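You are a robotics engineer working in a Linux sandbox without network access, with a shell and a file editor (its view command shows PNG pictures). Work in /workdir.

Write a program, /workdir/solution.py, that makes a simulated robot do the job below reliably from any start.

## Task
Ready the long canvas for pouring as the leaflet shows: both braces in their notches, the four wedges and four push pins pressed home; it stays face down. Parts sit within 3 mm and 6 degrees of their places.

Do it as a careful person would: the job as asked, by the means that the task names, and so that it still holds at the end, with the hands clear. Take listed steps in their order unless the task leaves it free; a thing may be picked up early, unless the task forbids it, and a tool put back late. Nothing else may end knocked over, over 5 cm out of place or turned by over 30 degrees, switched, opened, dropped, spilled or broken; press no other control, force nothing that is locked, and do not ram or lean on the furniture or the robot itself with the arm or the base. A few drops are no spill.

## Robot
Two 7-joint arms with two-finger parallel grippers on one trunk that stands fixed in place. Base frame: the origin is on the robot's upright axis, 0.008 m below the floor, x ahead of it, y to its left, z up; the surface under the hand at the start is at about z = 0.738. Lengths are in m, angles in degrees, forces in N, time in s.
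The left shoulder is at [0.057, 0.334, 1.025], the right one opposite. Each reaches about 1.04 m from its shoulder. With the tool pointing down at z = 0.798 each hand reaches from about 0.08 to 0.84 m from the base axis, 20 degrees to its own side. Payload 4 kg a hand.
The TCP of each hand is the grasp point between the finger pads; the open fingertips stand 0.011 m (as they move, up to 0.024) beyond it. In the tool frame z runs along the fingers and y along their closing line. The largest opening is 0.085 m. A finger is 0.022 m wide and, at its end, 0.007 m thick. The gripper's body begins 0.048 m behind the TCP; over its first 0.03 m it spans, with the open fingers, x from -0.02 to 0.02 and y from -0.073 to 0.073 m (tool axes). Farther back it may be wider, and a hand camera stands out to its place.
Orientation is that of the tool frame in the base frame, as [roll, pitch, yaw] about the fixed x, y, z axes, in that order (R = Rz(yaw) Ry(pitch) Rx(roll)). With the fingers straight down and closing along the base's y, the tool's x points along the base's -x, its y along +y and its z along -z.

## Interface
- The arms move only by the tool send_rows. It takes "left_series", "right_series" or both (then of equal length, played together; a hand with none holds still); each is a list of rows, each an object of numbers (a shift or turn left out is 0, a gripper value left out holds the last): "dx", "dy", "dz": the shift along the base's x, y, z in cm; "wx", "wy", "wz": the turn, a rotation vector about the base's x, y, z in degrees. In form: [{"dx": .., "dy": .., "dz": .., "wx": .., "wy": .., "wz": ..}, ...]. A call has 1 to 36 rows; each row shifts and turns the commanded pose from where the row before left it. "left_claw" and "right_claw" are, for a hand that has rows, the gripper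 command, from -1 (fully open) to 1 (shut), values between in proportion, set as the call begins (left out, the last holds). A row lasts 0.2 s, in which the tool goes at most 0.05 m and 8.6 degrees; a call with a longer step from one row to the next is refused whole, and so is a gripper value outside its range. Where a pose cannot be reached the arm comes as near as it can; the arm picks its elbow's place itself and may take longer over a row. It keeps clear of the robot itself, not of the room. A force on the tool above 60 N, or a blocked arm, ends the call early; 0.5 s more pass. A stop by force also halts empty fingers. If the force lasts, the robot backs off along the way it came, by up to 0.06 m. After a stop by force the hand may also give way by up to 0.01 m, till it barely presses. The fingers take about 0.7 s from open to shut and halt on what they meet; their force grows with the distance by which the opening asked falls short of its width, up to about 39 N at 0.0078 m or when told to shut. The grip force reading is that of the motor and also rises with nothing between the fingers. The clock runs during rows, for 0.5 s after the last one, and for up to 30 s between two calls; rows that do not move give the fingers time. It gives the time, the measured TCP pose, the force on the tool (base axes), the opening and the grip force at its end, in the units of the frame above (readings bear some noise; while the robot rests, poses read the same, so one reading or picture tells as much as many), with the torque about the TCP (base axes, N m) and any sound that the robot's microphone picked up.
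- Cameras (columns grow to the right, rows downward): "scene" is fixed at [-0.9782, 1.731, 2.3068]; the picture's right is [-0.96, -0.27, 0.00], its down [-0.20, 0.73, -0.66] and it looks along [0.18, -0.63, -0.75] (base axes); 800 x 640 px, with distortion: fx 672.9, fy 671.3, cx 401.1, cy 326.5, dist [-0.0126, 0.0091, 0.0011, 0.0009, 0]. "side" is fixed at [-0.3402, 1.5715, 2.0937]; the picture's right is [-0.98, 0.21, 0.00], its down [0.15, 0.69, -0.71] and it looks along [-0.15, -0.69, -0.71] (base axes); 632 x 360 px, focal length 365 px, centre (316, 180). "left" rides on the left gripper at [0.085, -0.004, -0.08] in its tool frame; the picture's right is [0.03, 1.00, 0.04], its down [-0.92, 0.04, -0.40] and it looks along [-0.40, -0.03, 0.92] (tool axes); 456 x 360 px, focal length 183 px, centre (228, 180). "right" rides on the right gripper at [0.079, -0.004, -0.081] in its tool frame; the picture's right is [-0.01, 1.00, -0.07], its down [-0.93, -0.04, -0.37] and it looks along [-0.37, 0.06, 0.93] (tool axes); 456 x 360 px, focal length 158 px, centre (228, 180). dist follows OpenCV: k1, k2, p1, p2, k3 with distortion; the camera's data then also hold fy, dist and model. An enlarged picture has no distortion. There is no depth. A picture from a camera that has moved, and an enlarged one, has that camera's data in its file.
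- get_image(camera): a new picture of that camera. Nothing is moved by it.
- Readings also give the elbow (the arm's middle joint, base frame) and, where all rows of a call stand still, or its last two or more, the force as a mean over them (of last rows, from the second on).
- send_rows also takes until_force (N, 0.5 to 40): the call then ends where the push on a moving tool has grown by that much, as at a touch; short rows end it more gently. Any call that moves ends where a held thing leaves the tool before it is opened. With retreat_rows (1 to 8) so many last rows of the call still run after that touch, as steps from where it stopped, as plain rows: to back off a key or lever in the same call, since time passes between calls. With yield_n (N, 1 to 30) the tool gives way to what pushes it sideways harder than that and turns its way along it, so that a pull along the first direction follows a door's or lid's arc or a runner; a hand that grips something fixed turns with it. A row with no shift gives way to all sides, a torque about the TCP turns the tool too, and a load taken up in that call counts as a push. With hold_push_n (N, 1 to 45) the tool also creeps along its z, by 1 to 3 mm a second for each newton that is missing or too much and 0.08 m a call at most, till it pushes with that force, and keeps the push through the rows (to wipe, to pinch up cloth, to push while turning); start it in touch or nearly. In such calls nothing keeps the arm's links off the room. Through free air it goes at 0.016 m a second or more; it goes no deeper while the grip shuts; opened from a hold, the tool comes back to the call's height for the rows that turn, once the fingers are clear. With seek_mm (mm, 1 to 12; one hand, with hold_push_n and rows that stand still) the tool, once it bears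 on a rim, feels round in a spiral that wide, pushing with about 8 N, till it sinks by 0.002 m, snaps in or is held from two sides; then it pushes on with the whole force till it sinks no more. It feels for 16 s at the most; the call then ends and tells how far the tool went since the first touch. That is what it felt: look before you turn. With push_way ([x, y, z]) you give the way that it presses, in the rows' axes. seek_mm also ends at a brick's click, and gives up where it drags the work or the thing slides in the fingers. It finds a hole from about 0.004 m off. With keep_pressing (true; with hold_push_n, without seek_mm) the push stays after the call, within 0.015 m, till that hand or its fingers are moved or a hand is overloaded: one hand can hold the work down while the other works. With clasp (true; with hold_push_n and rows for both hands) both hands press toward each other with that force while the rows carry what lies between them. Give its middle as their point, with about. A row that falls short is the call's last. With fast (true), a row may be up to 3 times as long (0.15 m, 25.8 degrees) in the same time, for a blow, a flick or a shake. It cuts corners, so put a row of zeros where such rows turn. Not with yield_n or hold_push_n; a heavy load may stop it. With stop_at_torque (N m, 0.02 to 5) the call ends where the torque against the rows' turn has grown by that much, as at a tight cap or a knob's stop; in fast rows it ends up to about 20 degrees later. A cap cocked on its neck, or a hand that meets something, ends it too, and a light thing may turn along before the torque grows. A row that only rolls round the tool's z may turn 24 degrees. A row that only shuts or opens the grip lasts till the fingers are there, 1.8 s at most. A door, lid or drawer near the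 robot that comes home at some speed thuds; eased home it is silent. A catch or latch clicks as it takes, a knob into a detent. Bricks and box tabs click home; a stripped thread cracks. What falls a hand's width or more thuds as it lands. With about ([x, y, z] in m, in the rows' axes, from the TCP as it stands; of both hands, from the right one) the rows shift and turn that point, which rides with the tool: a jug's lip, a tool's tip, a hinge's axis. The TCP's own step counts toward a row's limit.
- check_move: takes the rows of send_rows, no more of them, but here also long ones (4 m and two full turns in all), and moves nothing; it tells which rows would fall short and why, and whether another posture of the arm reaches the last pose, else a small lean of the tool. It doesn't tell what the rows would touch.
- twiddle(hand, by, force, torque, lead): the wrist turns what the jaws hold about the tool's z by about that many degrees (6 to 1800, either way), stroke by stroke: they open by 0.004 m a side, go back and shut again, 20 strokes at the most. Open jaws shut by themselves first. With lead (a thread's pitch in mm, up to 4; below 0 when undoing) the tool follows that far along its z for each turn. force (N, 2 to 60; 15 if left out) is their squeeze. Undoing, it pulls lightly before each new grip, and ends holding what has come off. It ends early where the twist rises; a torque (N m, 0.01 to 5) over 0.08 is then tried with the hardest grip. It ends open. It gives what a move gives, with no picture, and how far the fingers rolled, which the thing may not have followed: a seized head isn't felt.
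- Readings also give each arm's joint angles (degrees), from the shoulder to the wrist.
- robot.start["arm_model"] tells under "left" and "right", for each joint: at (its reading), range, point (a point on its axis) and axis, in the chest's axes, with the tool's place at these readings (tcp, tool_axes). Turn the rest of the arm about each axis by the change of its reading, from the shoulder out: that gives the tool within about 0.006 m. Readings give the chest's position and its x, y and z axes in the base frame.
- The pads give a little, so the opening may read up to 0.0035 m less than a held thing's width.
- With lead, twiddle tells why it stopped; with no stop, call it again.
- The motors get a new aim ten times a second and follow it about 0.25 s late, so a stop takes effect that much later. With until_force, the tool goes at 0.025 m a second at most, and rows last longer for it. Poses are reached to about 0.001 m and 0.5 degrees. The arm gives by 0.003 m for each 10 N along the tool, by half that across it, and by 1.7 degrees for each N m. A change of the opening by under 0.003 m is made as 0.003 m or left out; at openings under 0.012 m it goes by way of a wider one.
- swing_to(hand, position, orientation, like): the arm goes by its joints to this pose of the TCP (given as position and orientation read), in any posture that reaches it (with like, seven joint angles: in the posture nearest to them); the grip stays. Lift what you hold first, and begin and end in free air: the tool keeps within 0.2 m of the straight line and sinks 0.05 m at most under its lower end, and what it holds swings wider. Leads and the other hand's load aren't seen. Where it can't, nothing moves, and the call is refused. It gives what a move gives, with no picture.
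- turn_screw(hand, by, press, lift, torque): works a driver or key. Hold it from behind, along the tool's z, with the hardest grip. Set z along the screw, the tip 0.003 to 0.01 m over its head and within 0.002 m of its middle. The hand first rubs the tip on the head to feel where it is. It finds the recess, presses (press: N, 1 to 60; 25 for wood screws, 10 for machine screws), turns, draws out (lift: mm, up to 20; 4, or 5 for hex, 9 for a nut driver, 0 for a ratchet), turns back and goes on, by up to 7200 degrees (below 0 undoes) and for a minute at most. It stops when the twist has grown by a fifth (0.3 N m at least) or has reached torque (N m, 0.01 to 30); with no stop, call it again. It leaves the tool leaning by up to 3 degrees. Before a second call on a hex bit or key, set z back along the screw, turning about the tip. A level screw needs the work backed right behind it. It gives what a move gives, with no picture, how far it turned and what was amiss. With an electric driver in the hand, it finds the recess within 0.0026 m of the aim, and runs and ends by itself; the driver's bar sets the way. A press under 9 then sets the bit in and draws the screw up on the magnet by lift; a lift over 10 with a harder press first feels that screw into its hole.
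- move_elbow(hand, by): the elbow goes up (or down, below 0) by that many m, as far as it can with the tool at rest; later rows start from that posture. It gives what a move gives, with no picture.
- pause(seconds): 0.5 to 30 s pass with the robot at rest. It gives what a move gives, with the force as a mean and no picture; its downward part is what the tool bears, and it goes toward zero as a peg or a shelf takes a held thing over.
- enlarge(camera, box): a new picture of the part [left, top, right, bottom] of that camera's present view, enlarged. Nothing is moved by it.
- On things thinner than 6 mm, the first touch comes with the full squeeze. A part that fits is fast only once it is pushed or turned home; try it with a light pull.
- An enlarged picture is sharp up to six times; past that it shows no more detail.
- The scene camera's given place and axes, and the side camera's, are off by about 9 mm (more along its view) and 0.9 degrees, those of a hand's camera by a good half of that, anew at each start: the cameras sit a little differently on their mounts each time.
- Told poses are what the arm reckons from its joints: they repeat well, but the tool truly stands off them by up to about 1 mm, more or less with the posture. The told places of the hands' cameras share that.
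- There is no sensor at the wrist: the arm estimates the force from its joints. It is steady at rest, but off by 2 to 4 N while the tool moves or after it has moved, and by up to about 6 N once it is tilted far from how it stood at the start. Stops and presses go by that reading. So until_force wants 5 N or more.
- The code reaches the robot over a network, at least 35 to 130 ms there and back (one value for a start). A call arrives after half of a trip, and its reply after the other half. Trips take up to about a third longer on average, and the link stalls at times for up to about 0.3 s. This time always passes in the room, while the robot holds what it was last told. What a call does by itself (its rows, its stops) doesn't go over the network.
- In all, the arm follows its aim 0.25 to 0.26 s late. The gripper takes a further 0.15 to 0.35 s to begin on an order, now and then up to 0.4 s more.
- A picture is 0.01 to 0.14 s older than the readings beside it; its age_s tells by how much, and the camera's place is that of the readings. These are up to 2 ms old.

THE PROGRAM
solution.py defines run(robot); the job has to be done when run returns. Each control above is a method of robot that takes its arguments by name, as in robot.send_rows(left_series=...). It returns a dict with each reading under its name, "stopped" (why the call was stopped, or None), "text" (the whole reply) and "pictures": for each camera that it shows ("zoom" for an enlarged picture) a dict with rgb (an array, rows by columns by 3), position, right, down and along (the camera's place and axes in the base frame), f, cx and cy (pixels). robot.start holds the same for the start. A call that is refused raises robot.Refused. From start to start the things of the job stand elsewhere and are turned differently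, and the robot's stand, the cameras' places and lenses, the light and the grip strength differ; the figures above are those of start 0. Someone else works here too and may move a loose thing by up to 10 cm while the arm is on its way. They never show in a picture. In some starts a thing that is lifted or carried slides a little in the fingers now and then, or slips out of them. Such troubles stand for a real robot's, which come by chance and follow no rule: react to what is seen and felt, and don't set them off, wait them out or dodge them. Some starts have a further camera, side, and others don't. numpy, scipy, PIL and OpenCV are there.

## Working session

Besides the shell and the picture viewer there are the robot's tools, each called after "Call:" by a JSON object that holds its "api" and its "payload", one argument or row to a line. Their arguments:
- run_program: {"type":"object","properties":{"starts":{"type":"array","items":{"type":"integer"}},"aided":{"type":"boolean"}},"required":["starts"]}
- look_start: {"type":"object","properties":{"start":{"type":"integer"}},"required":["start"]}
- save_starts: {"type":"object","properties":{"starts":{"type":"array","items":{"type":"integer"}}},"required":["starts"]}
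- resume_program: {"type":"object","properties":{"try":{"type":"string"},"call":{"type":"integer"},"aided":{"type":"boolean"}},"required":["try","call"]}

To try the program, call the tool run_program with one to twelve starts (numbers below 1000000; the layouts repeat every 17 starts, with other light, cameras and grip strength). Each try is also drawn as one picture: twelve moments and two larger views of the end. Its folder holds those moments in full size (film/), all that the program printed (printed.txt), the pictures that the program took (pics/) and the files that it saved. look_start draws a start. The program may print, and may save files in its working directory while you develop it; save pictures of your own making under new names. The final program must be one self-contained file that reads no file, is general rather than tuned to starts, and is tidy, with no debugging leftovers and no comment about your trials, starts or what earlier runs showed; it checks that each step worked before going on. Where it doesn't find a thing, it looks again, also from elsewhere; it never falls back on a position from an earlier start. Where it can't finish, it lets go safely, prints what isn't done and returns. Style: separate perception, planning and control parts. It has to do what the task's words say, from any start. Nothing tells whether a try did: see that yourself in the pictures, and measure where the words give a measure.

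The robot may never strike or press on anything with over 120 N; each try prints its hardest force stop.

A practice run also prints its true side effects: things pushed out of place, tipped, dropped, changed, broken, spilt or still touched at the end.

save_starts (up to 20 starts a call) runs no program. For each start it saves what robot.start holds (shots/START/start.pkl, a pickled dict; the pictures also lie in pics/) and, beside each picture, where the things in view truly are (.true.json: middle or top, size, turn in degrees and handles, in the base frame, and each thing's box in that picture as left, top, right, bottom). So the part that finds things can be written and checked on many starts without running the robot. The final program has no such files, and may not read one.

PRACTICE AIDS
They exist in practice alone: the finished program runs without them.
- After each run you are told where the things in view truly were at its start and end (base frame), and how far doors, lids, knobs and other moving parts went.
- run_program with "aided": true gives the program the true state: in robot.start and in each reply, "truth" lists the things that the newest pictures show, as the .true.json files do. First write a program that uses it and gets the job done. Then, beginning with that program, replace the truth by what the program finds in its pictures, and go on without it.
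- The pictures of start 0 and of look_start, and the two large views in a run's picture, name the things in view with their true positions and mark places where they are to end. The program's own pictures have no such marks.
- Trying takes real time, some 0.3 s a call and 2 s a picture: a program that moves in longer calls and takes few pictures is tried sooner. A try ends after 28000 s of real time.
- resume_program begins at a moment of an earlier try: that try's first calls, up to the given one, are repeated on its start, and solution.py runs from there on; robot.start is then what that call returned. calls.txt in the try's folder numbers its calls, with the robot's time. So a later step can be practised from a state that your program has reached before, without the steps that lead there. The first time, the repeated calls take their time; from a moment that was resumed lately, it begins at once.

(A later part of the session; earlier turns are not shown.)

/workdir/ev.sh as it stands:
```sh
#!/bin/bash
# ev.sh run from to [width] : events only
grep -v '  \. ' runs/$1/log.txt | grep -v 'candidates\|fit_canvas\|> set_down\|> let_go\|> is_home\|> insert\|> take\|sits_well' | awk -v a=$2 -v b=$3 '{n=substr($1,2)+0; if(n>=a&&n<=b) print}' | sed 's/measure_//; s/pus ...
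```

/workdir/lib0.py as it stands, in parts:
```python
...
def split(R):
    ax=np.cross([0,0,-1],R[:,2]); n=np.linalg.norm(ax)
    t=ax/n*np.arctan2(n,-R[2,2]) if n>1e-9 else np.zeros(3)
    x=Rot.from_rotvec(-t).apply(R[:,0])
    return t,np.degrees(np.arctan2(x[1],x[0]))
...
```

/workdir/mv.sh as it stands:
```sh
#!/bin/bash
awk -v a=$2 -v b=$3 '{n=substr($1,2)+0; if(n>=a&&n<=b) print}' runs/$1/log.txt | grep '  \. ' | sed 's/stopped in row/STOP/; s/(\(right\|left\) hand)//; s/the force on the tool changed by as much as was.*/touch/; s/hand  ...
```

Call:
{"api": "run_program", "payload": {
  "starts": [104,105,111,113,114,115,116,117,118,106]
}}

```text
start 104: the program ran to its end; ended at 676 s after 429 calls; force stops 0; side effects: none; picture: runs/014_start104/film.png
truly, at the start (base frame, m): canvas brace middle [0.494, 0.227, 0.762], turned -94.0 degrees; canvas brace middle [0.371, -0.438, 0.762], turned 7.0 degrees; canvas wedge middle [0.393, 0.151, 0.774], turned 92.0 degrees; giant push pin middle [0.428, -0.545, 0.775], turned -87.0 degrees; canvas wedge middle [0.447, 0.153, 0.774], turned 93.0 degrees; giant push pin middle [0.482, -0.543, 0.775], turned -87.0 degrees; canvas wedge middle [0.501, 0.156, 0.774], turned 93.0 degrees; giant push pin middle [0.536, -0.54, 0.775], turned -87.0 degrees; canvas wedge middle [0.555, 0.159, 0.774], turned 94.0 degrees; giant push pin middle [0.59, -0.537, 0.775], turned 179.0 degrees; long blank canvas middle [0.499, -0.193, 0.768], turned -87.0 degrees; canvas work board middle [0.479, -0.194, 0.754], turned -87.0 degrees; canvas leaflet middle [0.782, -0.167, 0.861], turned -90.0 degrees
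truly, at the end (base frame, m): canvas brace middle [0.495, -0.125, 0.775], turned -87.0 degrees; canvas brace middle [0.502, -0.259, 0.775], turned 93.0 degrees; canvas wedge middle [0.419, -0.263, 0.783], turned 93.0 degrees; giant push pin middle [0.43, -0.372, 0.79], turned -57.0 degrees; canvas wedge middle [0.413, -0.13, 0.783], turned 92.0 degrees; giant push pin middle [0.567, -0.012, 0.789], turned -23.0 degrees; canvas wedge middle [0.584, -0.255, 0.783], turned 92.0 degrees; giant push pin middle [0.412, -0.019, 0.789], turned -27.0 degrees; canvas wedge middle [0.578, -0.121, 0.783], turned 92.0 degrees; giant push pin middle [0.585, -0.365, 0.789], turned -150.0 degrees
230 Setback: the right arm stopped in row 8 (right hand): the held thing left the tool; the co
429 The canvas is ready for pouring.

start 105: the program ran to its end; ended at 791 s after 484 calls; force stops 0; side effects: none; picture: runs/014_start105/film.png
truly, at the start (base frame, m): canvas brace middle [0.449, 0.15, 0.752], turned 124.0 degrees; canvas brace middle [0.396, -0.463, 0.752], turned 62.0 degrees; canvas wedge middle [0.45, 0.248, 0.764], turned 91.0 degrees; giant push pin middle [0.466, -0.438, 0.765], turned -89.0 degrees; canvas wedge middle [0.503, 0.25, 0.764], turned 91.0 degrees; giant push pin middle [0.519, -0.437, 0.765], turned -89.0 degrees; canvas wedge middle [0.556, 0.251, 0.764], turned 91.0 degrees; giant push pin middle [0.572, -0.436, 0.765], turned -89.0 degrees; canvas wedge middle [0.61, 0.252, 0.764], turned 91.0 degrees; giant push pin middle [0.626, -0.434, 0.765], turned -89.0 degrees; long blank canvas middle [0.545, -0.093, 0.758], turned -89.0 degrees; canvas work board middle [0.526, -0.093, 0.744], turned -89.0 degrees
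truly, at the end (base frame, m): canvas brace middle [0.547, -0.159, 0.765], turned 91.0 degrees; canvas brace middle [0.544, -0.028, 0.765], turned 91.0 degrees; canvas wedge middle [0.463, -0.03, 0.773], turned 91.0 degrees; giant push pin middle [0.474, -0.269, 0.779], turned -58.0 degrees; canvas wedge middle [0.629, -0.157, 0.773], turned 91.0 degrees; giant push pin middle [0.465, 0.079, 0.779], turned -58.0 degrees; canvas wedge middle [0.626, -0.026, 0.773], turned 91.0 degrees; canvas wedge middle [0.466, -0.161, 0.773], turned 92.0 degrees
72 Setback: the right arm fell short of a pose
484 The canvas is ready for pouring.

start 111: the program ran to its end; ended at 720 s after 463 calls; force stops 0; side effects: none; picture: runs/014_start111/film.png
truly, at the start (base frame, m): canvas brace middle [0.672, 0.103, 0.757], turned -97.0 degrees; canvas brace middle [0.508, -0.416, 0.757], turned 56.0 degrees; canvas wedge middle [0.478, 0.179, 0.768], turned 86.0 degrees; giant push pin middle [0.435, -0.489, 0.77], turned -94.0 degrees; canvas wedge middle [0.53, 0.176, 0.768], turned 86.0 degrees; giant push pin middle [0.486, -0.492, 0.77], turned -94.0 degrees; canvas wedge middle [0.581, 0.173, 0.768], turned 84.0 degrees; giant push pin middle [0.538, -0.496, 0.77], turned -13.0 degrees; canvas wedge middle [0.633, 0.169, 0.768], turned 86.0 degrees; giant push pin middle [0.59, -0.499, 0.77], turned -94.0 degrees; long blank canvas middle [0.541, -0.16, 0.763], turned -94.0 degrees; canvas work board middle [0.522, -0.159, 0.749], turned -94.0 degrees; canvas leaflet middle [0.825, -0.161, 0.864], turned -88.0 degrees
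truly, at the end (base frame, m): canvas brace middle [0.537, -0.223, 0.77], turned -94.0 degrees; canvas brace middle [0.545, -0.095, 0.77], turned 87.0 degrees; canvas wedge middle [0.457, -0.218, 0.777], turned 86.0 degrees; giant push pin middle [0.626, 0.005, 0.783], turned -34.0 degrees; canvas wedge middle [0.616, -0.228, 0.777], turned 86.0 degrees; giant push pin middle [0.604, -0.333, 0.783], turned -64.0 degrees; canvas wedge middle [0.624, -0.1, 0.777], turned 87.0 degrees; giant push pin middle [0.456, -0.324, 0.783], turned -13.0 degrees; canvas wedge middle [0.466, -0.09, 0.777], turned 86.0 degrees; giant push pin middle [0.478, 0.015, 0.783], turned -63.0 degrees
463 The canvas is ready for pouring.

start 113: the program ran to its end; ended at 744 s after 460 calls; force stops 0; side effects: none; picture: runs/014_start113/film.png
truly, at the start (base frame, m): canvas brace middle [0.635, 0.157, 0.762], turned -62.0 degrees; canvas brace middle [0.501, -0.541, 0.762], turned -178.0 degrees; canvas wedge middle [0.44, 0.164, 0.773], turned 101.0 degrees; giant push pin middle [0.574, -0.502, 0.775], turned 85.0 degrees; canvas wedge middle [0.492, 0.174, 0.773], turned 101.0 degrees; giant push pin middle [0.625, -0.492, 0.775], turned -79.0 degrees; canvas wedge middle [0.544, 0.185, 0.773], turned 101.0 degrees; giant push pin middle [0.677, -0.481, 0.775], turned -79.0 degrees; canvas wedge middle [0.595, 0.195, 0.773], turned -80.0 degrees; giant push pin middle [0.728, -0.471, 0.775], turned -79.0 degrees; long blank canvas middle [0.591, -0.152, 0.768], turned -79.0 degrees; canvas work board middle [0.573, -0.156, 0.754], turned -79.0 degrees
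truly, at the end (base frame, m): canvas brace middle [0.603, -0.215, 0.775], turned -79.0 degrees; canvas brace middle [0.578, -0.088, 0.775], turned -79.0 degrees; canvas wedge middle [0.525, -0.231, 0.782], turned 101.0 degrees; giant push pin middle [0.55, -0.335, 0.789], turned 115.0 degrees; canvas wedge middle [0.683, -0.2, 0.782], turned 101.0 degrees; giant push pin middle [0.484, 0.003, 0.788], turned -19.0 degrees; canvas wedge middle [0.658, -0.072, 0.782], turned 101.0 degrees; giant push pin middle [0.699, -0.306, 0.788], turned -49.0 degrees; canvas wedge middle [0.499, -0.103, 0.782], turned -79.0 degrees; giant push pin middle [0.632, 0.032, 0.788], turned -19.0 degrees
135 Setback: the right arm stopped in row 6 (right hand): the held thing left the tool; the co
460 The canvas is ready for pouring.

start 114: the program ran to its end; ended at 728 s after 457 calls; force stops 0; side effects: none; picture: runs/014_start114/film.png
truly, at the start (base frame, m): canvas brace middle [0.504, 0.001, 0.756], turned -105.0 degrees; canvas brace middle [0.39, -0.677, 0.741], turned -99.0 degrees; canvas wedge middle [0.421, 0.089, 0.768], turned 83.0 degrees; giant push pin middle [0.341, -0.581, 0.769], turned -97.0 degrees; canvas wedge middle [0.472, 0.083, 0.768], turned 83.0 degrees; giant push pin middle [0.393, -0.587, 0.769], turned 54.0 degrees; canvas wedge middle [0.524, 0.077, 0.768], turned 83.0 degrees; giant push pin middle [0.445, -0.593, 0.769], turned -97.0 degrees; canvas wedge middle [0.576, 0.07, 0.768], turned 85.0 degrees; giant push pin middle [0.496, -0.599, 0.769], turned -97.0 degrees; long blank canvas middle [0.466, -0.256, 0.763], turned -97.0 degrees; canvas work board middle [0.447, -0.254, 0.748], turned -97.0 degrees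; canvas leaflet middle [0.735, -0.268, 0.862], turned -100.0 degrees; parcel work board middle [0.526, -0.263, 0.621], turned -97.0 degrees
truly, at the end (base frame, m): canvas brace middle [0.458, -0.319, 0.769], turned -97.0 degrees; canvas brace middle [0.473, -0.191, 0.769], turned -97.0 degrees; canvas wedge middle [0.378, -0.31, 0.777], turned 83.0 degrees; giant push pin middle [0.371, -0.416, 0.783], turned -67.0 degrees; canvas wedge middle [0.394, -0.181, 0.777], turned 83.0 degrees; giant push pin middle [0.412, -0.076, 0.783], turned 115.0 degrees; canvas wedge middle [0.537, -0.329, 0.777], turned 83.0 degrees; giant push pin middle [0.56, -0.094, 0.783], turned -36.0 degrees; canvas wedge middle [0.553, -0.2, 0.777], turned 83.0 degrees; giant push pin middle [0.52, -0.434, 0.783], turned -66.0 degrees
256 Setback: the right arm stopped in row 5 (right hand): the held thing left the tool; the co
457 The canvas is ready for pouring.

start 115: the program ran to its end; ended at 661 s after 426 calls; force stops 0; side effects: none; picture: runs/014_start115/film.png
truly, at the start (base frame, m): canvas brace middle [0.404, -0.105, 0.762], turned -107.0 degrees; canvas brace middle [0.33, -0.848, 0.757], turned 129.0 degrees; canvas wedge middle [0.421, -0.042, 0.774], turned 74.0 degrees; giant push pin middle [0.244, -0.702, 0.775], turned -94.0 degrees; canvas wedge middle [0.474, -0.055, 0.774], turned 76.0 degrees; giant push pin middle [0.304, -0.736, 0.776], turned -104.0 degrees; canvas wedge middle [0.527, -0.068, 0.774], turned 76.0 degrees; giant push pin middle [0.357, -0.749, 0.776], turned -104.0 degrees; canvas wedge middle [0.58, -0.081, 0.774], turned 76.0 degrees; giant push pin middle [0.41, -0.763, 0.776], turned -104.0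 degrees
truly, at the end (base frame, m): canvas brace middle [0.407, -0.469, 0.776], turned -104.0 degrees; canvas brace middle [0.439, -0.339, 0.776], turned -104.0 degrees; canvas wedge middle [0.488, -0.49, 0.783], turned -104.0 degrees; giant push pin middle [0.541, -0.25, 0.79], turned -2.0 degrees; canvas wedge middle [0.326, -0.45, 0.783], turned -104.0 degrees; giant push pin middle [0.304, -0.558, 0.79], turned -103.0 degrees; canvas wedge middle [0.52, -0.359, 0.783], turned 76.0 degrees; giant push pin middle [0.39, -0.213, 0.79], turned -44.0 degrees; canvas wedge middle [0.358, -0.319, 0.783], turned 76.0 degrees; giant push pin middle [0.456, -0.596, 0.79], turned -104.0 degrees; long blank canvas middle [0.423, -0.404, 0.769], turned -104.0 degrees; canvas work board middle [0.403, -0.399, 0.754], turned -104.0 degrees
426 The canvas is ready for pouring.

start 116: the program ran to its end; ended at 707 s after 445 calls; force stops 0; side effects: none; picture: runs/014_start116/film.png
truly, at the start (base frame, m): canvas brace middle [0.341, -0.154, 0.754], turned -170.0 degrees; canvas brace middle [0.438, -0.602, 0.754], turned -101.0 degrees; canvas wedge middle [0.456, 0.057, 0.766], turned 82.0 degrees; giant push pin middle [0.35, -0.629, 0.768], turned -99.0 degrees; canvas wedge middle [0.509, 0.049, 0.766], turned 81.0 degrees; giant push pin middle [0.403, -0.637, 0.768], turned -40.0 degrees; canvas wedge middle [0.562, 0.041, 0.766], turned 81.0 degrees; giant push pin middle [0.456, -0.645, 0.768], turned 95.0 degrees; canvas wedge middle [0.615, 0.033, 0.766], turned 81.0 degrees; giant push pin middle [0.51, -0.653, 0.768], turned -33.0 degrees; long blank canvas middle [0.49, -0.299, 0.761], turned -99.0 degrees; canvas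 work board middle [0.471, -0.296, 0.747], turned -99.0 degrees; canvas leaflet middle [0.775, -0.322, 0.858], turned -105.0 degrees
truly, at the end (base frame, m): canvas brace middle [0.479, -0.365, 0.768], turned 81.0 degrees; canvas brace middle [0.5, -0.234, 0.768], turned -99.0 degrees; canvas wedge middle [0.418, -0.221, 0.776], turned 81.0 degrees; giant push pin middle [0.44, -0.114, 0.782], turned -39.0 degrees; canvas wedge middle [0.561, -0.378, 0.776], turned 81.0 degrees; giant push pin middle [0.386, -0.462, 0.782], turned -10.0 degrees; canvas wedge middle [0.581, -0.247, 0.776], turned 81.0 degrees; giant push pin middle [0.539, -0.486, 0.782], turned 125.0 degrees; canvas wedge middle [0.398, -0.353, 0.776], turned 81.0 degrees; long blank canvas middle [0.49, -0.3, 0.761], turned -99.0 degrees
445 The canvas is ready for pouring.

start 117: the program ran to its end; ended at 773 s after 497 calls; force stops 0; side effects: none; picture: runs/014_start117/film.png
truly, at the start (base frame, m): canvas brace middle [0.52, 0.243, 0.759], turned -69.0 degrees; canvas brace middle [0.433, -0.067, 0.759], turned 175.0 degrees; canvas wedge middle [0.421, 0.267, 0.771], turned 104.0 degrees; giant push pin middle [0.593, -0.408, 0.773], turned -76.0 degrees; canvas wedge middle [0.473, 0.28, 0.771], turned 104.0 degrees; giant push pin middle [0.645, -0.395, 0.773], turned -41.0 degrees; canvas wedge middle [0.526, 0.294, 0.771], turned 104.0 degrees; giant push pin middle [0.698, -0.382, 0.773], turned -76.0 degrees; canvas wedge middle [0.578, 0.307, 0.771], turned -74.0 degrees; giant push pin middle [0.75, -0.369, 0.773], turned -76.0 degrees; long blank canvas middle [0.593, -0.049, 0.766], turned -76.0 degrees; canvas work board middle [0.574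, -0.054, 0.751], turned -76.0 degrees
truly, at the end (base frame, m): canvas brace middle [0.609, -0.114, 0.773], turned -75.0 degrees; canvas brace middle [0.576, 0.016, 0.773], turned 104.0 degrees; canvas wedge middle [0.496, -0.005, 0.781], turned 105.0 degrees; giant push pin middle [0.562, -0.239, 0.787], turned -43.0 degrees; canvas wedge middle [0.69, -0.093, 0.781], turned 104.0 degrees; giant push pin middle [0.473, 0.103, 0.787], turned 19.0 degrees; canvas wedge middle [0.656, 0.036, 0.781], turned 105.0 degrees; giant push pin middle [0.712, -0.201, 0.787], turned -45.0 degrees; canvas wedge middle [0.529, -0.134, 0.781], turned -75.0 degrees; giant push pin middle [0.624, 0.142, 0.787], turned -12.0 degrees
497 The canvas is ready for pouring.

start 118: the program ran to its end; ended at 689 s after 424 calls; force stops 0; side effects: none; picture: runs/014_start118/film.png
truly, at the start (base frame, m): canvas brace middle [0.392, 0.017, 0.753], turned 70.0 degrees; canvas brace middle [0.484, -0.513, 0.753], turned -76.0 degrees; canvas wedge middle [0.395, 0.088, 0.765], turned -90.0 degrees; giant push pin middle [0.421, -0.61, 0.766], turned -88.0 degrees; canvas wedge middle [0.45, 0.09, 0.765], turned -90.0 degrees; giant push pin middle [0.475, -0.608, 0.766], turned -88.0 degrees; canvas wedge middle [0.504, 0.091, 0.765], turned -89.0 degrees; giant push pin middle [0.529, -0.606, 0.766], turned -88.0 degrees; canvas wedge middle [0.558, 0.093, 0.765], turned 92.0 degrees; giant push pin middle [0.583, -0.605, 0.766], turned -179.0 degrees; long blank canvas middle [0.497, -0.258, 0.76], turned -88.0 degrees; canvas work board middle [0.477, -0.259, 0.745], turned -88.0 degrees; canvas leaflet middle [0.764, -0.227, 0.866], turned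 -88.0 degrees
truly, at the end (base frame, m): canvas brace middle [0.5, -0.324, 0.766], turned 92.0 degrees; canvas brace middle [0.495, -0.191, 0.766], turned -88.0 degrees; canvas wedge middle [0.412, -0.194, 0.774], turned -88.0 degrees; giant push pin middle [0.427, -0.437, 0.78], turned -87.0 degrees; canvas wedge middle [0.578, -0.187, 0.774], turned -88.0 degrees; giant push pin middle [0.413, -0.083, 0.78], turned -27.0 degrees; canvas wedge middle [0.583, -0.321, 0.774], turned 92.0 degrees; giant push pin middle [0.568, -0.077, 0.78], turned -27.0 degrees; canvas wedge middle [0.417, -0.327, 0.774], turned -88.0 degrees; giant push pin middle [0.582, -0.431, 0.78], turned -148.0 degrees
424 The canvas is ready for pouring.

start 106: the program ran to its end; ended at 651 s after 408 calls; force stops 0; side effects: none; picture: runs/014_start106/film.png
truly, at the start (base frame, m): canvas brace middle [0.736, 0.019, 0.744], turned -27.0 degrees; canvas brace middle [0.607, -0.727, 0.744], turned -179.0 degrees; canvas wedge middle [0.509, 0.012, 0.755], turned 82.0 degrees; giant push pin middle [0.417, -0.645, 0.757], turned -98.0 degrees; canvas wedge middle [0.56, 0.005, 0.755], turned 82.0 degrees; giant push pin middle [0.468, -0.652, 0.757], turned 10.0 degrees; canvas wedge middle [0.611, -0.002, 0.755], turned 82.0 degrees; giant push pin middle [0.519, -0.659, 0.757], turned -98.0 degrees; canvas wedge middle [0.662, -0.01, 0.755], turned 82.0 degrees; giant push pin middle [0.57, -0.666, 0.757], turned 135.0 degrees; long blank canvas middle [0.546, -0.328, 0.75], turned -98.0 degrees; canvas work board middle [0.528, -0.326, 0.736], turned -98.0 degrees
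truly, at the end (base frame, m): canvas brace middle [0.556, -0.265, 0.757], turned -98.0 degrees; canvas brace middle [0.538, -0.39, 0.757], turned -98.0 degrees; canvas wedge middle [0.478, -0.254, 0.764], turned 82.0 degrees; giant push pin middle [0.45, -0.484, 0.771], turned -68.0 degrees; canvas wedge middle [0.616, -0.402, 0.764], turned 82.0 degrees; canvas wedge middle [0.46, -0.379, 0.764], turned 82.0 degrees; giant push pin middle [0.498, -0.151, 0.77], turned -37.0 degrees; canvas wedge middle [0.634, -0.276, 0.764], turned 82.0 degrees; giant push pin middle [0.596, -0.505, 0.77], turned 165.0 degrees
408 The canvas is ready for pouring.
```

View /workdir/runs/014_start105/film.png

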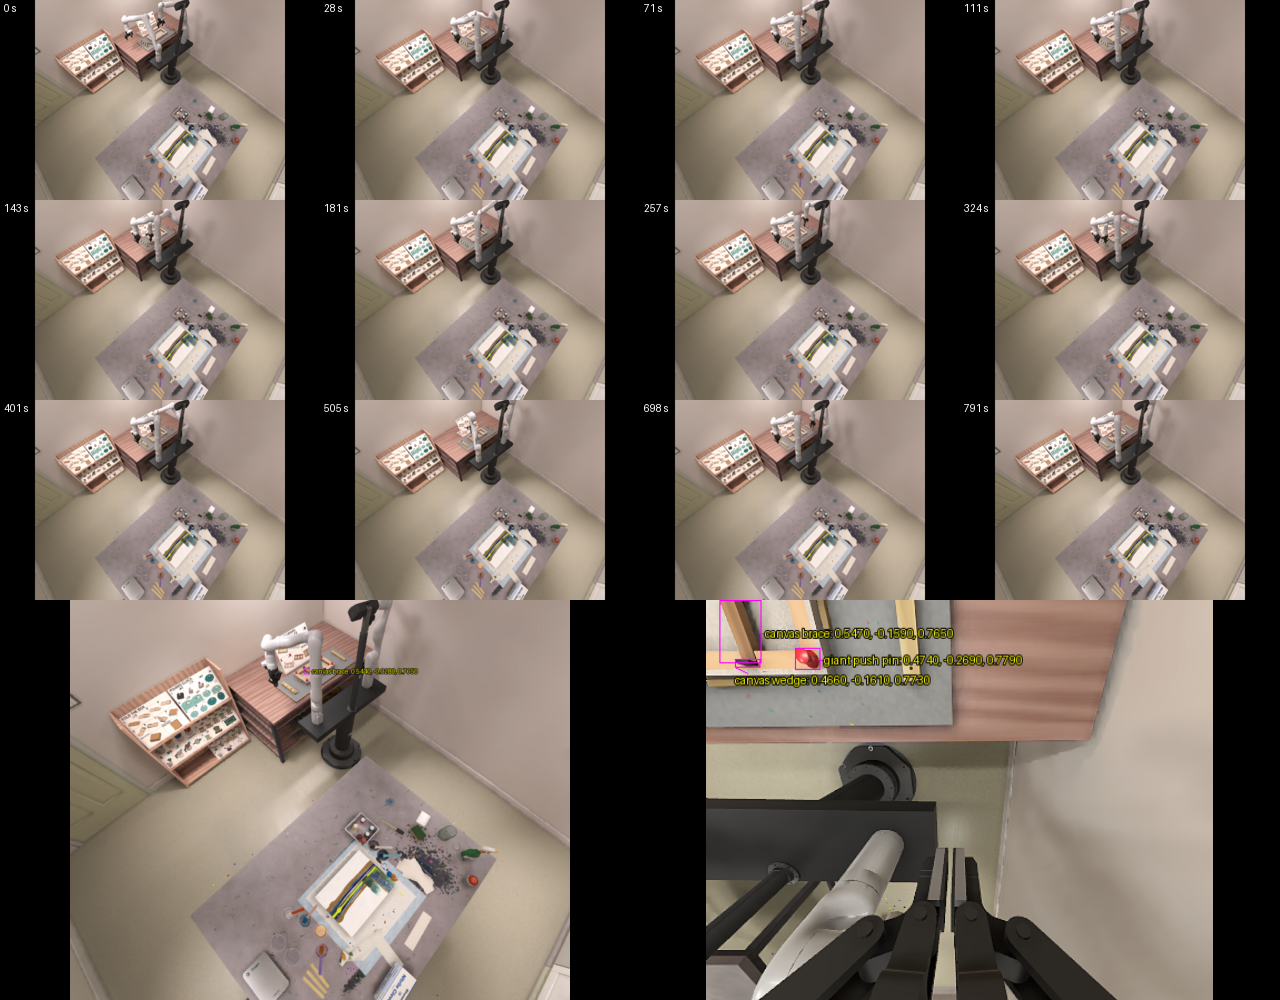

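```bash
cd /workdir; ls runs/014_start105/film; tail -1 runs/014_start*/log.txt | grep cpu; ./ev.sh 014_start104 222 262; echo; ./mv.sh 014_start105 64 80
```

```text
00_0s.png
01_28s.png
02_71s.png
03_111s.png
04_143s.png
05_181s.png
06_257s.png
07_324s.png
08_401s.png
09_505s.png
10_698s.png
11_791s.png
[222] again <wedge [0.4464 0.1527 0.7737] yaw 92.8 tilt 0.4 s 0.79>
[230] !! Setback: the right arm stopped in row 8 (right hand): the held thing left the tool; the commanded pose is now the measured one
[236] loose <wedge [0.4465 0.1524 0.7736] yaw 92.0 tilt 0.9 s 0.76>
[236] plan (-0.0832 0.0667 0.0146 90) <right cost 0.4 grip [0. 0. 0.0132] lean 0 w 0.0061/0.0201>)
[238] again <wedge [0.4466 0.1519 0.7737] yaw 91.7 tilt 0.6 s 0.79>
[244] held <wedge [ 0.4125 -0.1299 0.8396] yaw 92.8 tilt 0.3 s 0.67>
[246] > push_down
[258] seated <wedge [ 0.4125 -0.1299 0.7828] yaw 92.3 tilt 0.6 s 0.75>
[258] < is_home True

[65] . 117.5 r [0.3476 -0.3945 0.9424] [168.1 -4.5 -19.6] F [-0.4 -0.6 -0.6] w 0.0032 q [ 62 10 71 125 4 50 -14] 
[67] . 119.8 r [0.3106 -0.4682 0.9405] [-167.9 -7.1 -22.2] F [-1.2 -0.6 0.0] w 0.0032 q [ 61 -12 98 128 -2 46 18] 
[69] . 125.6 r [0.5257 0.0468 0.877] [-164.5 -7.9 30.5] F [-0.2 -0.3 0.3] w 0.0032 q [175 -71 94 81 64 73 -43] right : row 15 (row 15: joint 1 at its end ; short by 0.023 m and 2.0 degrees)
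[70] . 126.7 r [0.5258 0.0468 0.8768] [-164.5 -8.0 30.5] F [0.0 -0.1 0.7] w 0.0032 q [175 -70 95 81 64 72 -42] right : row 1
[71] . 127.5 r [0.5258 0.0468 0.8768] [-164.5 -8.0 30.5] F [0.1 -0.2 0.7] w 0.0032 q [175 -70 95 81 64 72 -42] right : row 1 (row 1: joint 1 at its end ; short by 0.035 m and 3.0 degrees)
[72] . 128.4 r [0.5258 0.0468 0.8768] [-164.5 -8.0 30.5] F [-0.1 -0.1 0.7] w 0.0032 q [175 -70 95 81 64 72 -42] right : row 1
[73] . 132.9 r [0.3033 -0.5245 1.0949] [-179.9 0.1 -0.1] F [-0.2 -0.4 -1.0] w 0.0032 q [ 79 -45 61 99 39 103 -17] 
[74] . 138.6 r [0.3033 -0.5243 1.0949] [-179.9 -0.2 0.0] F [-0.2 -0.2 0.5] w 0.0032 q [-25 0 14 98 0 82 39] 
[75] . 143.5 r [0.4493 0.1504 0.8346] [180.0 0.4 33.6] F [-0.3 -1.5 0.1] w 0.0412 q [ 41 55 -22 62 19 67 -29] 
[77] . 145.9 r [0.4491 0.1498 0.7913] [179.8 -0.6 33.6] F [-0.6 -1.2 0.3] w 0.0412 q [ 41 58 -23 65 22 61 -31] 
[78] . 147.1 r [0.4492 0.1498 0.7914] [179.8 -0.6 33.6] F [-0.6 -1.2 0.3] w 0.0412 q [ 41 58 -23 65 22 61 -31] 
[79] . 148.4 r [0.4502 0.1506 0.7916] [179.8 -0.6 33.6] F [-0.6 -1.5 -0.1] w 0.0412 q [ 41 58 -23 65 22 61 -31] 
[80] . 149.6 r [0.4502 0.1505 0.7916] [-179.7 -0.5 33.6] F [-0.9 -1.5 -0.1] w 0.0412 q [ 40 58 -23 65 22 61 -31] tail: option used in invalid context -- 1
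```

```bash
cd /workdir && cat > st.py <<'E'
import sys,glob,re
for d in sorted(glob.glob('runs/'+sys.argv[1]+'*')):
    t=open(d+'/log.txt').read(); s=''
    for l in t.split('\n'):
        for k,c in (('> take',' T'),('> set_down','s'),('> push_down','p'),('snap','*'),('> press',' PRESS'),('> drag',' DRAG'),('> lay_out',' LAY'),('> change_arms',' ARM'),('is_home False',' NOTHOME'),('!! Setback',' !')):
            if k in l: s+=c
    sc=[float(x) for x in re.findall(r'measure_seated <[^>]* s ([\d.]+)',t)]
    print(d[5:],s,'| min seated',min(sc or [0]),'cpu',re.findall(r'cpu (\d+)',t))
E
python3 st.py 014; ./ev.sh 014_start113 128 160; ./ev.sh 014_start114 250 275
```

```text
014_start104  Tsp Tsp Tsp* Tsp* T ! Tsp* Tsp* Tsp* Tsp* Tsp* Tsp* | min seated 0.74 cpu ['33']
014_start105  ! Tsp Tsp Tsp* Tsp* Tsp* ARM Ts*p ARM Tsp* Tsp* Tsp* Tsp* | min seated 0.72 cpu ['32']
014_start106  Tsp Tsp Tsp* Tsp* Tsp* Tsp* Tsp* Tsp* Tsp* Tsp* | min seated 0.72 cpu ['33']
014_start111  Tsp Tsp Tsp* Tsp* Tsp* ARM Tsp* ARM Tsp* Tsp* Tsp* Tsp* | min seated 0.75 cpu ['30']
014_start113  Tsp T ! Tsp Tsp* Tsp* Tsp* ARM Tsp* ARM Tsp* Tsp* Tsp* Tsp* | min seated 0.7 cpu ['38']
014_start114  Tsp DRAG Tsp Tsp* Tsp* T ! Tsp* Ts*p Tsp* Tsp* Tsp* Tsp* | min seated 0.71 cpu ['58']
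014_start115  Tsp Tsp Tsp* Tsp* Tsp* Tsp* Tsp* Tsp* Tsp* Tsp* | min seated 0.7 cpu ['33']
014_start116  Tsp DRAG Tsp Tsp* Tsp* Ts*p Tsp* Tsp* Tsp* Tsp* Tsp* | min seated 0.72 cpu ['61']
014_start117  Tsp Tsp Tsp* ARM Tsp* Ts*p Tsp* ARM Tsp* Tssssssp* Tsp* Tsp* | min seated 0.67 cpu ['36']
014_start118  Tsp Tsssp Tsp* Tsp* Tsp* Tsp* Tsp* Tsp* Tsp* Tsp* | min seated 0.66 cpu ['30']
[129] seated <brace [ 0.5785 -0.0889 0.7757] yaw 11.1 tilt 0.6 s 0.88>
[129] < is_home True
[129] plan (0 -0.0667 0 0) <right cost 1.8 grip [-0.0491 0. 0.0131] lean 10 w 0.0228/0.0408>)
[131] again <brace [0.6365 0.1576 0.7626] yaw 28.4 tilt 0.4 s 0.85>
[135] !! Setback: the right arm stopped in row 6 (right hand): the held thing left the tool; the commanded pose is now the measured one
[142] loose <brace [0.6346 0.1556 0.762 ] yaw 27.8 tilt 0.6 s 0.89>
[142] plan (0 -0.0667 0 0) <right cost 1.8 grip [-0.0341 0. 0.0131] lean 10 w 0.0228/0.0408>)
[144] again <brace [0.6348 0.1561 0.7611] yaw 28.0 tilt 0.0 s 0.87>
[153] held <brace [ 0.5561 -0.2244 0.8292] yaw 11.2 tilt 0.3 s 0.84>
[155] > push_down
[250] plan (-0.0832 0.0667 0.0146 90) <right cost 0.4 grip [0. 0. 0.0135] lean 0 w 0.0059/0.0199>)
[252] again <wedge [0.4724 0.0827 0.7674] yaw 82.7 tilt 1.2 s 0.80>
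[256] !! Setback: the right arm stopped in row 5 (right hand): the held thing left the tool; the commanded pose is now the measured one
[263] loose <wedge [0.4731 0.0822 0.7676] yaw 83.8 tilt 1.7 s 0.78>
[263] plan (-0.0832 0.0667 0.0146 90) <right cost 0.4 grip [0. 0. 0.0135] lean 0 w 0.0059/0.0199>)
[265] again <wedge [0.4728 0.0823 0.7676] yaw 84.1 tilt 1.5 s 0.79>
[272] held <wedge [ 0.3951 -0.1812 0.8325] yaw 83.3 tilt 0.4 s 0.67>
```

```bash
cd /workdir && grep -n '> take' runs/014_start117/log.txt | cut -c1-30 | tr '\n' ' '; grep -n '> take' runs/014_start118/log.txt | head -3 | tr '\n' ' '; grep 'fit_canvas' runs/014_start117/log.txt | cut -c1-70 | tail -12
```

```text
72:[99] > take 109:[131] > take 146:[163] > take 213:[230] > take 252:[264] > take 287:[294] > take 332:[335] > take 374:[371] > take 451:[436] > take 488:[465] > take 72:[99] > take 112:[134] > take 160:[175] > take [212] fit_canvas (<canvas [ 0.5934 -0.049   0.7813] 14.37 0.9956 []> [
[214] fit_canvas (<canvas [ 0.5934 -0.049   0.7813] 14.37 0.9956 []> [
[216] fit_canvas (<canvas [ 0.5934 -0.049   0.7813] 14.37 0.9954 []> [
[218] fit_canvas (<canvas [ 0.5934 -0.049   0.7813] 14.38 0.9955 []> [
[226] fit_canvas (<canvas [ 0.5933 -0.0491  0.7813] 14.36 0.9951 []> [
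[260] fit_canvas (<canvas [ 0.5935 -0.0497  0.7813] 14.22 0.9948 []> [
[290] fit_canvas (<canvas [ 0.5934 -0.0498  0.7813] 14.30 0.9946 []> [
[326] fit_canvas (<canvas [ 0.5929 -0.0495  0.7813] 14.18 0.9949 []> [
[335] fit_canvas (<canvas [ 0.5929 -0.0492  0.7813] 14.20 0.9955 []> [
[371] fit_canvas (<canvas [ 0.5933 -0.0489  0.7813] 14.35 0.9955 []> [
[436] fit_canvas (<canvas [ 0.5933 -0.0489  0.7813] 14.45 0.9953 []> [
[465] fit_canvas (<canvas [ 0.5934 -0.0488  0.7813] 14.44 0.9953 []> [
```

```bash
cd /workdir && ./ev.sh 014_start117 371 430; ./mv.sh 014_start117 372 426 175 | cut -d' ' -f1,5- | grep -v '0\.8[4-9]'; echo; ./ev.sh 014_start118 134 176;  ./mv.sh 014_start118 134 160 175 | cut -d' ' -f1,5-
```

```text
[371] plan (0.0780 0.1775 0.0230 0) <right cost 0.7 grip [-0.0041 0. 0.0105] lean 10 w 0.0220/0.0360>)
[373] again <pin [ 0.7501 -0.3682 0.7727] yaw 14.2 tilt 0.6 s 0.90>
[379] held <pin [0.625 0.142 0.8376] yaw 44.4 tilt 0.1 s 0.75>
[387] held <pin [0.6245 0.1415 0.8376] yaw 44.3 tilt 0.5 s 0.75>
[392] held <pin [0.6254 0.1418 0.8379] yaw 44.4 tilt 0.2 s 0.75>
[397] held <pin [0.6243 0.1413 0.8377] yaw 44.4 tilt 0.3 s 0.75>
[402] held <pin [0.6244 0.1419 0.8381] yaw 44.4 tilt 0.1 s 0.77>
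[411] held <pin [0.6248 0.1417 0.8379] yaw 43.9 tilt 0.3 s 0.76>
[413] > push_down
[374] [0.7459 -0.3671 0.8217] [-179.9 -9.3 -16.0] F [1.7 0.9 1.3] w 0.036 q [ 3 57 13 58 -11 57 -8] 
[375] [0.7465 -0.3673 0.7995] [-179.9 -9.3 -16.0] F [2.2 1.7 2.0] w 0.036 q [ 3 58 13 59 -11 55 -7] 
[376] [0.7463 -0.3673 0.7994] [-179.9 -9.3 -16.0] F [1.9 1.7 2.3] w 0.0217 q [ 3 58 13 59 -11 55 -7] 
[380] [0.6222 0.1392 0.8364] [179.9 -10.1 44.4] F [-0.1 1.1 2.0] w 0.0211 q [40 62 1 42 -2 66 6] 
[381] [0.6222 0.1393 0.8365] [179.9 -10.1 44.4] F [-0.2 1.3 1.9] w 0.0211 q [40 62 1 42 -2 66 6] 
[382] [0.6222 0.1392 0.8364] [179.9 -10.1 44.4] F [-0.2 1.2 1.9] w 0.0211 q [40 62 1 42 -2 66 6] 
[383] [0.6217 0.1387 0.836] [179.9 -10.1 44.4] F [-0.3 0.9 1.2] w 0.0211 q [40 62 1 42 -2 65 6] 
[384] [0.6218 0.139 0.8254] [179.9 -10.2 44.4] F [-0.6 1.2 0.9] w 0.0211 q [40 63 1 43 -2 64 6] STOP 9 : touch
[388] [0.6244 0.1387 0.8361] [179.9 -10.1 44.4] F [-0.3 1.1 1.8] w 0.0211 q [40 63 1 41 -2 66 6] 
[389] [0.6245 0.1388 0.8264] [179.9 -10.1 44.4] F [-0.4 -0.8 2.4] w 0.0211 q [40 63 1 42 -2 65 6] STOP 8 : touch
[393] [0.619 0.1381 0.8367] [-179.9 -9.8 44.4] F [-0.4 -0.6 1.2] w 0.0211 q [40 62 0 42 -1 66 5] 
[394] [0.6202 0.1378 0.8261] [-180.0 -10.2 44.4] F [-0.2 -0.4 2.8] w 0.0211 q [40 63 0 44 -1 64 6] STOP 9 : touch
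[398] [0.6208 0.141 0.8363] [179.9 -9.7 44.4] F [-0.2 0.3 0.7] w 0.0211 q [40 63 0 41 -1 67 5] 
[399] [0.6215 0.1402 0.8266] [179.8 -9.7 44.4] F [-0.5 -0.3 3.1] w 0.0211 q [40 64 0 41 -1 66 5] STOP 9 : touch
[403] [0.6221 0.1367 0.836] [180.0 -10.1 44.4] F [-1.4 1.5 2.8] w 0.0211 q [39 62 0 43 -1 65 6] 
[404] [0.622 0.1367 0.8359] [180.0 -10.1 44.4] F [-1.4 1.5 2.8] w 0.0211 q [39 62 0 43 -1 65 6] 
[405] [0.622 0.1367 0.8359] [-179.9 -10.1 44.4] F [-1.4 1.5 2.9] w 0.0211 q [39 62 0 43 -1 65 6] 
[406] [0.6221 0.1367 0.8359] [-179.9 -10.1 44.4] F [-1.4 1.6 2.8] w 0.0211 q [39 62 0 43 -1 65 6] 
[407] [0.6225 0.1353 0.8359] [180.0 -10.2 44.4] F [-0.9 1.8 2.8] w 0.0211 q [39 62 0 43 -1 65 6] 
[408] [0.6227 0.1354 0.8276] [-179.9 -10.1 44.4] F [-0.8 1.9 2.5] w 0.0211 q [39 63 0 43 -1 64 6] STOP 9 : touch
[412] [0.6217 0.1387 0.8362] [-180.0 -10.1 44.4] F [1.1 0.4 1.9] w 0.0211 q [39 62 0 42 -1 65 5] 
[413] [0.6218 0.1394 0.8254] [-179.9 -10.2 44.4] F [-1.2 2.3 2.7] w 0.0211 q [39 63 0 43 -1 64 5] STOP 10 : touch
[414] [0.6216 0.1393 0.8254] [-180.0 -10.4 44.4] F [-0.4 2.3 5.2] w 0.0211 q [39 63 0 43 -1 64 5] 
[415] [0.6217 0.1392 0.8249] [-179.8 -10.4 44.3] F [-0.6 2.1 8.4] w 0.0211 q [39 63 0 43 -1 64 5] 
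[416] [0.6217 0.1392 0.8243] [-179.8 -10.5 44.3] F [-0.7 0.8 11.3] w 0.0211 q [39 63 0 43 -1 63 5] 
[417] [0.6216 0.1394 0.8238] [179.9 -10.4 44.2] F [0.2 0.4 13.5] w 0.0211 q [39 63 0 43 -1 64 5] 
[418] [0.6215 0.1394 0.8219] [-180.0 -10.5 44.2] F [-0.2 1.1 15.2] w 0.0211 q [39 63 0 44 -1 63 5] 
[419] [0.6216 0.1395 0.8219] [-180.0 -10.3 44.6] F [1.1 2.3 18.8] w 0.0211 q [39 63 0 43 -1 63 6] 
[420] [0.6217 0.1393 0.8217] [-179.9 -10.4 44.6] F [-0.8 0.4 23.3] w 0.0211 q [39 63 0 43 -1 63 6] 
[421] [0.6214 0.1389 0.8214] [-179.9 -10.7 44.6] F [-0.3 0.1 25.6] w 0.0211 q [39 63 0 44 -1 62 6] 
[422] [0.6216 0.1392 0.8209] [-179.9 -10.3 44.0] F [-1.9 -1.6 29.3] w 0.0211 q [39 63 0 43 -1 63 5] 
[423] [0.6214 0.1393 0.8207] [179.7 -10.8 44.4] F [-1.2 -1.6 30.4] w 0.0211 q [40 63 0 44 -1 62 5] 
[424] [0.6214 0.1387 0.8167] [-179.8 -10.6 44.3] F [-0.8 -0.9 31.1] w 0.0211 q [39 63 0 44 -1 62 5] heard: snap
[425] [0.6214 0.1386 0.8168] [-179.7 -10.3 44.3] F [-1.2 0.6 3.1] w 0.0211 q [39 63 0 44 -1 63 5] 
[426] [0.6214 0.1383 0.8167] [-179.7 -10.3 44.3] F [-1.2 0.3 2.7] w 0.036 q [39 63 0 44 -1 63 5] 

[134] seated <brace [ 0.4937 -0.1901 0.7668] yaw 2.1 tilt 0.5 s 0.88>
[134] < is_home True
[134] plan (0 -0.0667 0 0) <right cost 0.2 grip [0. 0. 0.0113] lean 0 w 0.0234/0.0414>)
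[136] again <brace [0.391 0.0177 0.7533] yaw 160.1 tilt 0.4 s 0.88>
[142] held <brace [ 0.4492 -0.3254 0.8222] yaw 2.1 tilt 0.0 s 0.76>
[148] held <brace [ 0.4489 -0.325 0.8223] yaw 2.5 tilt 0.1 s 0.76>
[154] held <brace [ 0.4492 -0.3252 0.8226] yaw 2.1 tilt 0.0 s 0.76>
[156] > push_down
[175] seated <brace [ 0.4998 -0.3238 0.767 ] yaw 2.0 tilt 0.7 s 0.89>
[175] < is_home True
[175] plan (0.0832 0.0667 0.0146 90) <right cost 0.4 grip [0. 0. 0.0132] lean 0 w 0.0061/0.0201>)
[135] [0.391 0.0186 0.8384] [-179.9 0.2 -20.0] F [0.4 -0.9 1.8] w 0.0416 q [ 58 37 19 97 -15 48 -53] 
[137] [0.3909 0.018 0.7948] [179.9 -0.5 -20.0] F [-0.1 -1.4 3.4] w 0.0416 q [ 59 42 19 99 -18 42 -51] 
[138] [0.391 0.018 0.7715] [179.9 -0.5 -19.9] F [1.4 -0.5 3.0] w 0.0416 q [ 58 44 18 100 -19 39 -50] 
[139] [0.3909 0.0179 0.7715] [179.9 -0.5 -19.9] F [1.5 -0.4 3.0] w 0.0237 q [ 58 44 18 100 -19 39 -50] 
[140] [0.3902 0.018 0.8409] [179.9 -0.5 -19.9] F [1.2 -1.1 0.8] w 0.0237 q [ 60 37 20 97 -16 48 -53] 
[141] [0.4492 -0.3254 0.8404] [180.0 0.0 2.1] F [-0.6 -0.4 1.9] w 0.0237 q [ 11 28 14 115 -10 39 12] 
[143] [0.4994 -0.3239 0.8067] [-179.9 0.0 2.1] F [0.5 0.8 3.5] w 0.0237 q [ 9 36 12 107 -12 38 12] 
[144] [0.4992 -0.3236 0.8072] [-179.9 -0.1 2.1] F [0.7 0.0 1.9] w 0.0237 q [ 9 36 12 107 -12 38 12] 
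[145] [0.4994 -0.3236 0.7988] [180.0 0.0 2.1] F [0.7 -0.4 2.2] w 0.0237 q [ 9 37 12 107 -12 37 13] STOP 7 : touch
[146] [0.4985 -0.3232 0.8405] [180.0 0.0 2.1] F [0.5 -0.3 0.4] w 0.0237 q [ 10 32 13 105 -10 44 11] 
[147] [0.4489 -0.325 0.8405] [-179.9 0.0 2.5] F [2.3 -0.7 1.2] w 0.0237 q [ 10 28 13 115 -10 39 12] 
[149] [0.4983 -0.3225 0.8076] [-179.9 0.0 2.5] F [-0.4 -1.3 2.9] w 0.0237 q [ 9 36 12 107 -11 38 12] 
[150] [0.4992 -0.3222 0.8077] [-179.9 0.0 2.5] F [0.0 -1.2 2.7] w 0.0237 q [ 9 36 12 107 -11 38 12] 
[151] [0.4988 -0.3217 0.8012] [-179.9 -0.4 2.6] F [1.8 -0.8 4.6] w 0.0237 q [ 9 36 11 107 -12 37 12] STOP 6 : touch
[152] [0.4988 -0.3217 0.8415] [180.0 0.0 2.1] F [1.3 -0.5 -0.5] w 0.0237 q [ 10 32 13 105 -10 44 10] 
[153] [0.4492 -0.3252 0.8408] [180.0 0.0 2.1] F [1.8 -1.1 1.6] w 0.0237 q [ 10 28 13 115 -9 39 11] 
[155] [0.4988 -0.3246 0.8068] [180.0 0.0 2.1] F [-1.2 -0.4 1.8] w 0.0237 q [ 8 36 11 107 -11 38 12] 
[156] [0.4984 -0.3244 0.7857] [180.0 0.0 2.1] F [0.7 0.1 3.7] w 0.0237 q [ 8 38 11 108 -12 35 12] STOP 13 : touch
[157] [0.4989 -0.3243 0.7853] [180.0 -0.3 2.1] F [-0.1 -0.4 5.7] w 0.0237 q [ 8 38 10 108 -12 34 12] 
[158] [0.4989 -0.3244 0.7852] [180.0 -0.3 2.2] F [0.8 0.6 9.8] w 0.0237 q [ 8 38 10 108 -12 34 12] 
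[159] [0.4993 -0.3245 0.7852] [-180.0 -0.1 2.2] F [-0.3 -0.2 13.1] w 0.0237 q [ 8 38 10 108 -12 35 12] 
[160] [0.4992 -0.3245 0.7852] [-180.0 0.0 2.2] F [0.3 -0.5 3.6] w 0.0237 q [ 8 39 11 108 -12 35 12] 
```

```bash
cd /workdir && cat > t12.py <<'E'
import sys,glob,re,numpy as np
R={}
for pat in sys.argv[1:]:
  for d in sorted(glob.glob('runs/'+pat+'*')):
    L=open(d+'/log.txt').read().split('\n'); kind=None; zs=[]; i0=None
    for l in L:
        m=re.search(r'measure_held <(\w+)',l)
        if m: kind=m.group(1); zs=[]; i0=None
        m=re.search(r'  \. [\d.]+ \w \[[^,]+, [^,]+, ([\d.]+)\].*F \[[^,]+, [^,]+, ([-\d.]+)\]',l)
        if m: zs.append((float(m.group(1)),float(m.group(2))))
        if '> push_down' in l and kind and i0 is None: i0=len(zs)
        if '> let_go' in l and kind and i0:
            g=zs[i0-2][0]-0.022
            R.setdefault(kind,[]).append(((zs[i0-1][0]-g)*1e3,(zs[-1][0]-g)*1e3,max(f for z,f in zs))); kind=None
np.set_printoptions(precision=1,suppress=True)
for k,v in R.items():
    v=np.array(v); print(k,len(v)); print(np.percentile(v,[0,5,25,50,75,95,100],axis=0).T)
E
python3 t12.py 011 014
```

```text
brace 47
[[-1.1 -0.6  0.1  0.6  1.4  5.6  7.8]
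 [-1.5 -0.7  0.   0.4  1.4  2.8  3.1]
 [ 8.4  9.4 10.7 12.  13.3 16.1 18.1]]
wedge 79
[[-5.3 -0.9 -0.1  0.7  1.3  3.7  4.9]
 [-6.8 -1.7 -1.  -0.3  0.2  2.9  3.7]
 [-0.4  0.4  7.  10.5 12.2 14.6 15.4]]
push 76
[[-0.4  4.3  6.   6.8  7.3 10.3 11.3]
 [-6.5 -2.8 -1.7 -1.3 -0.7  0.1  2.6]
 [15.  16.  21.3 24.8 29.1 35.5 48.3]]
```

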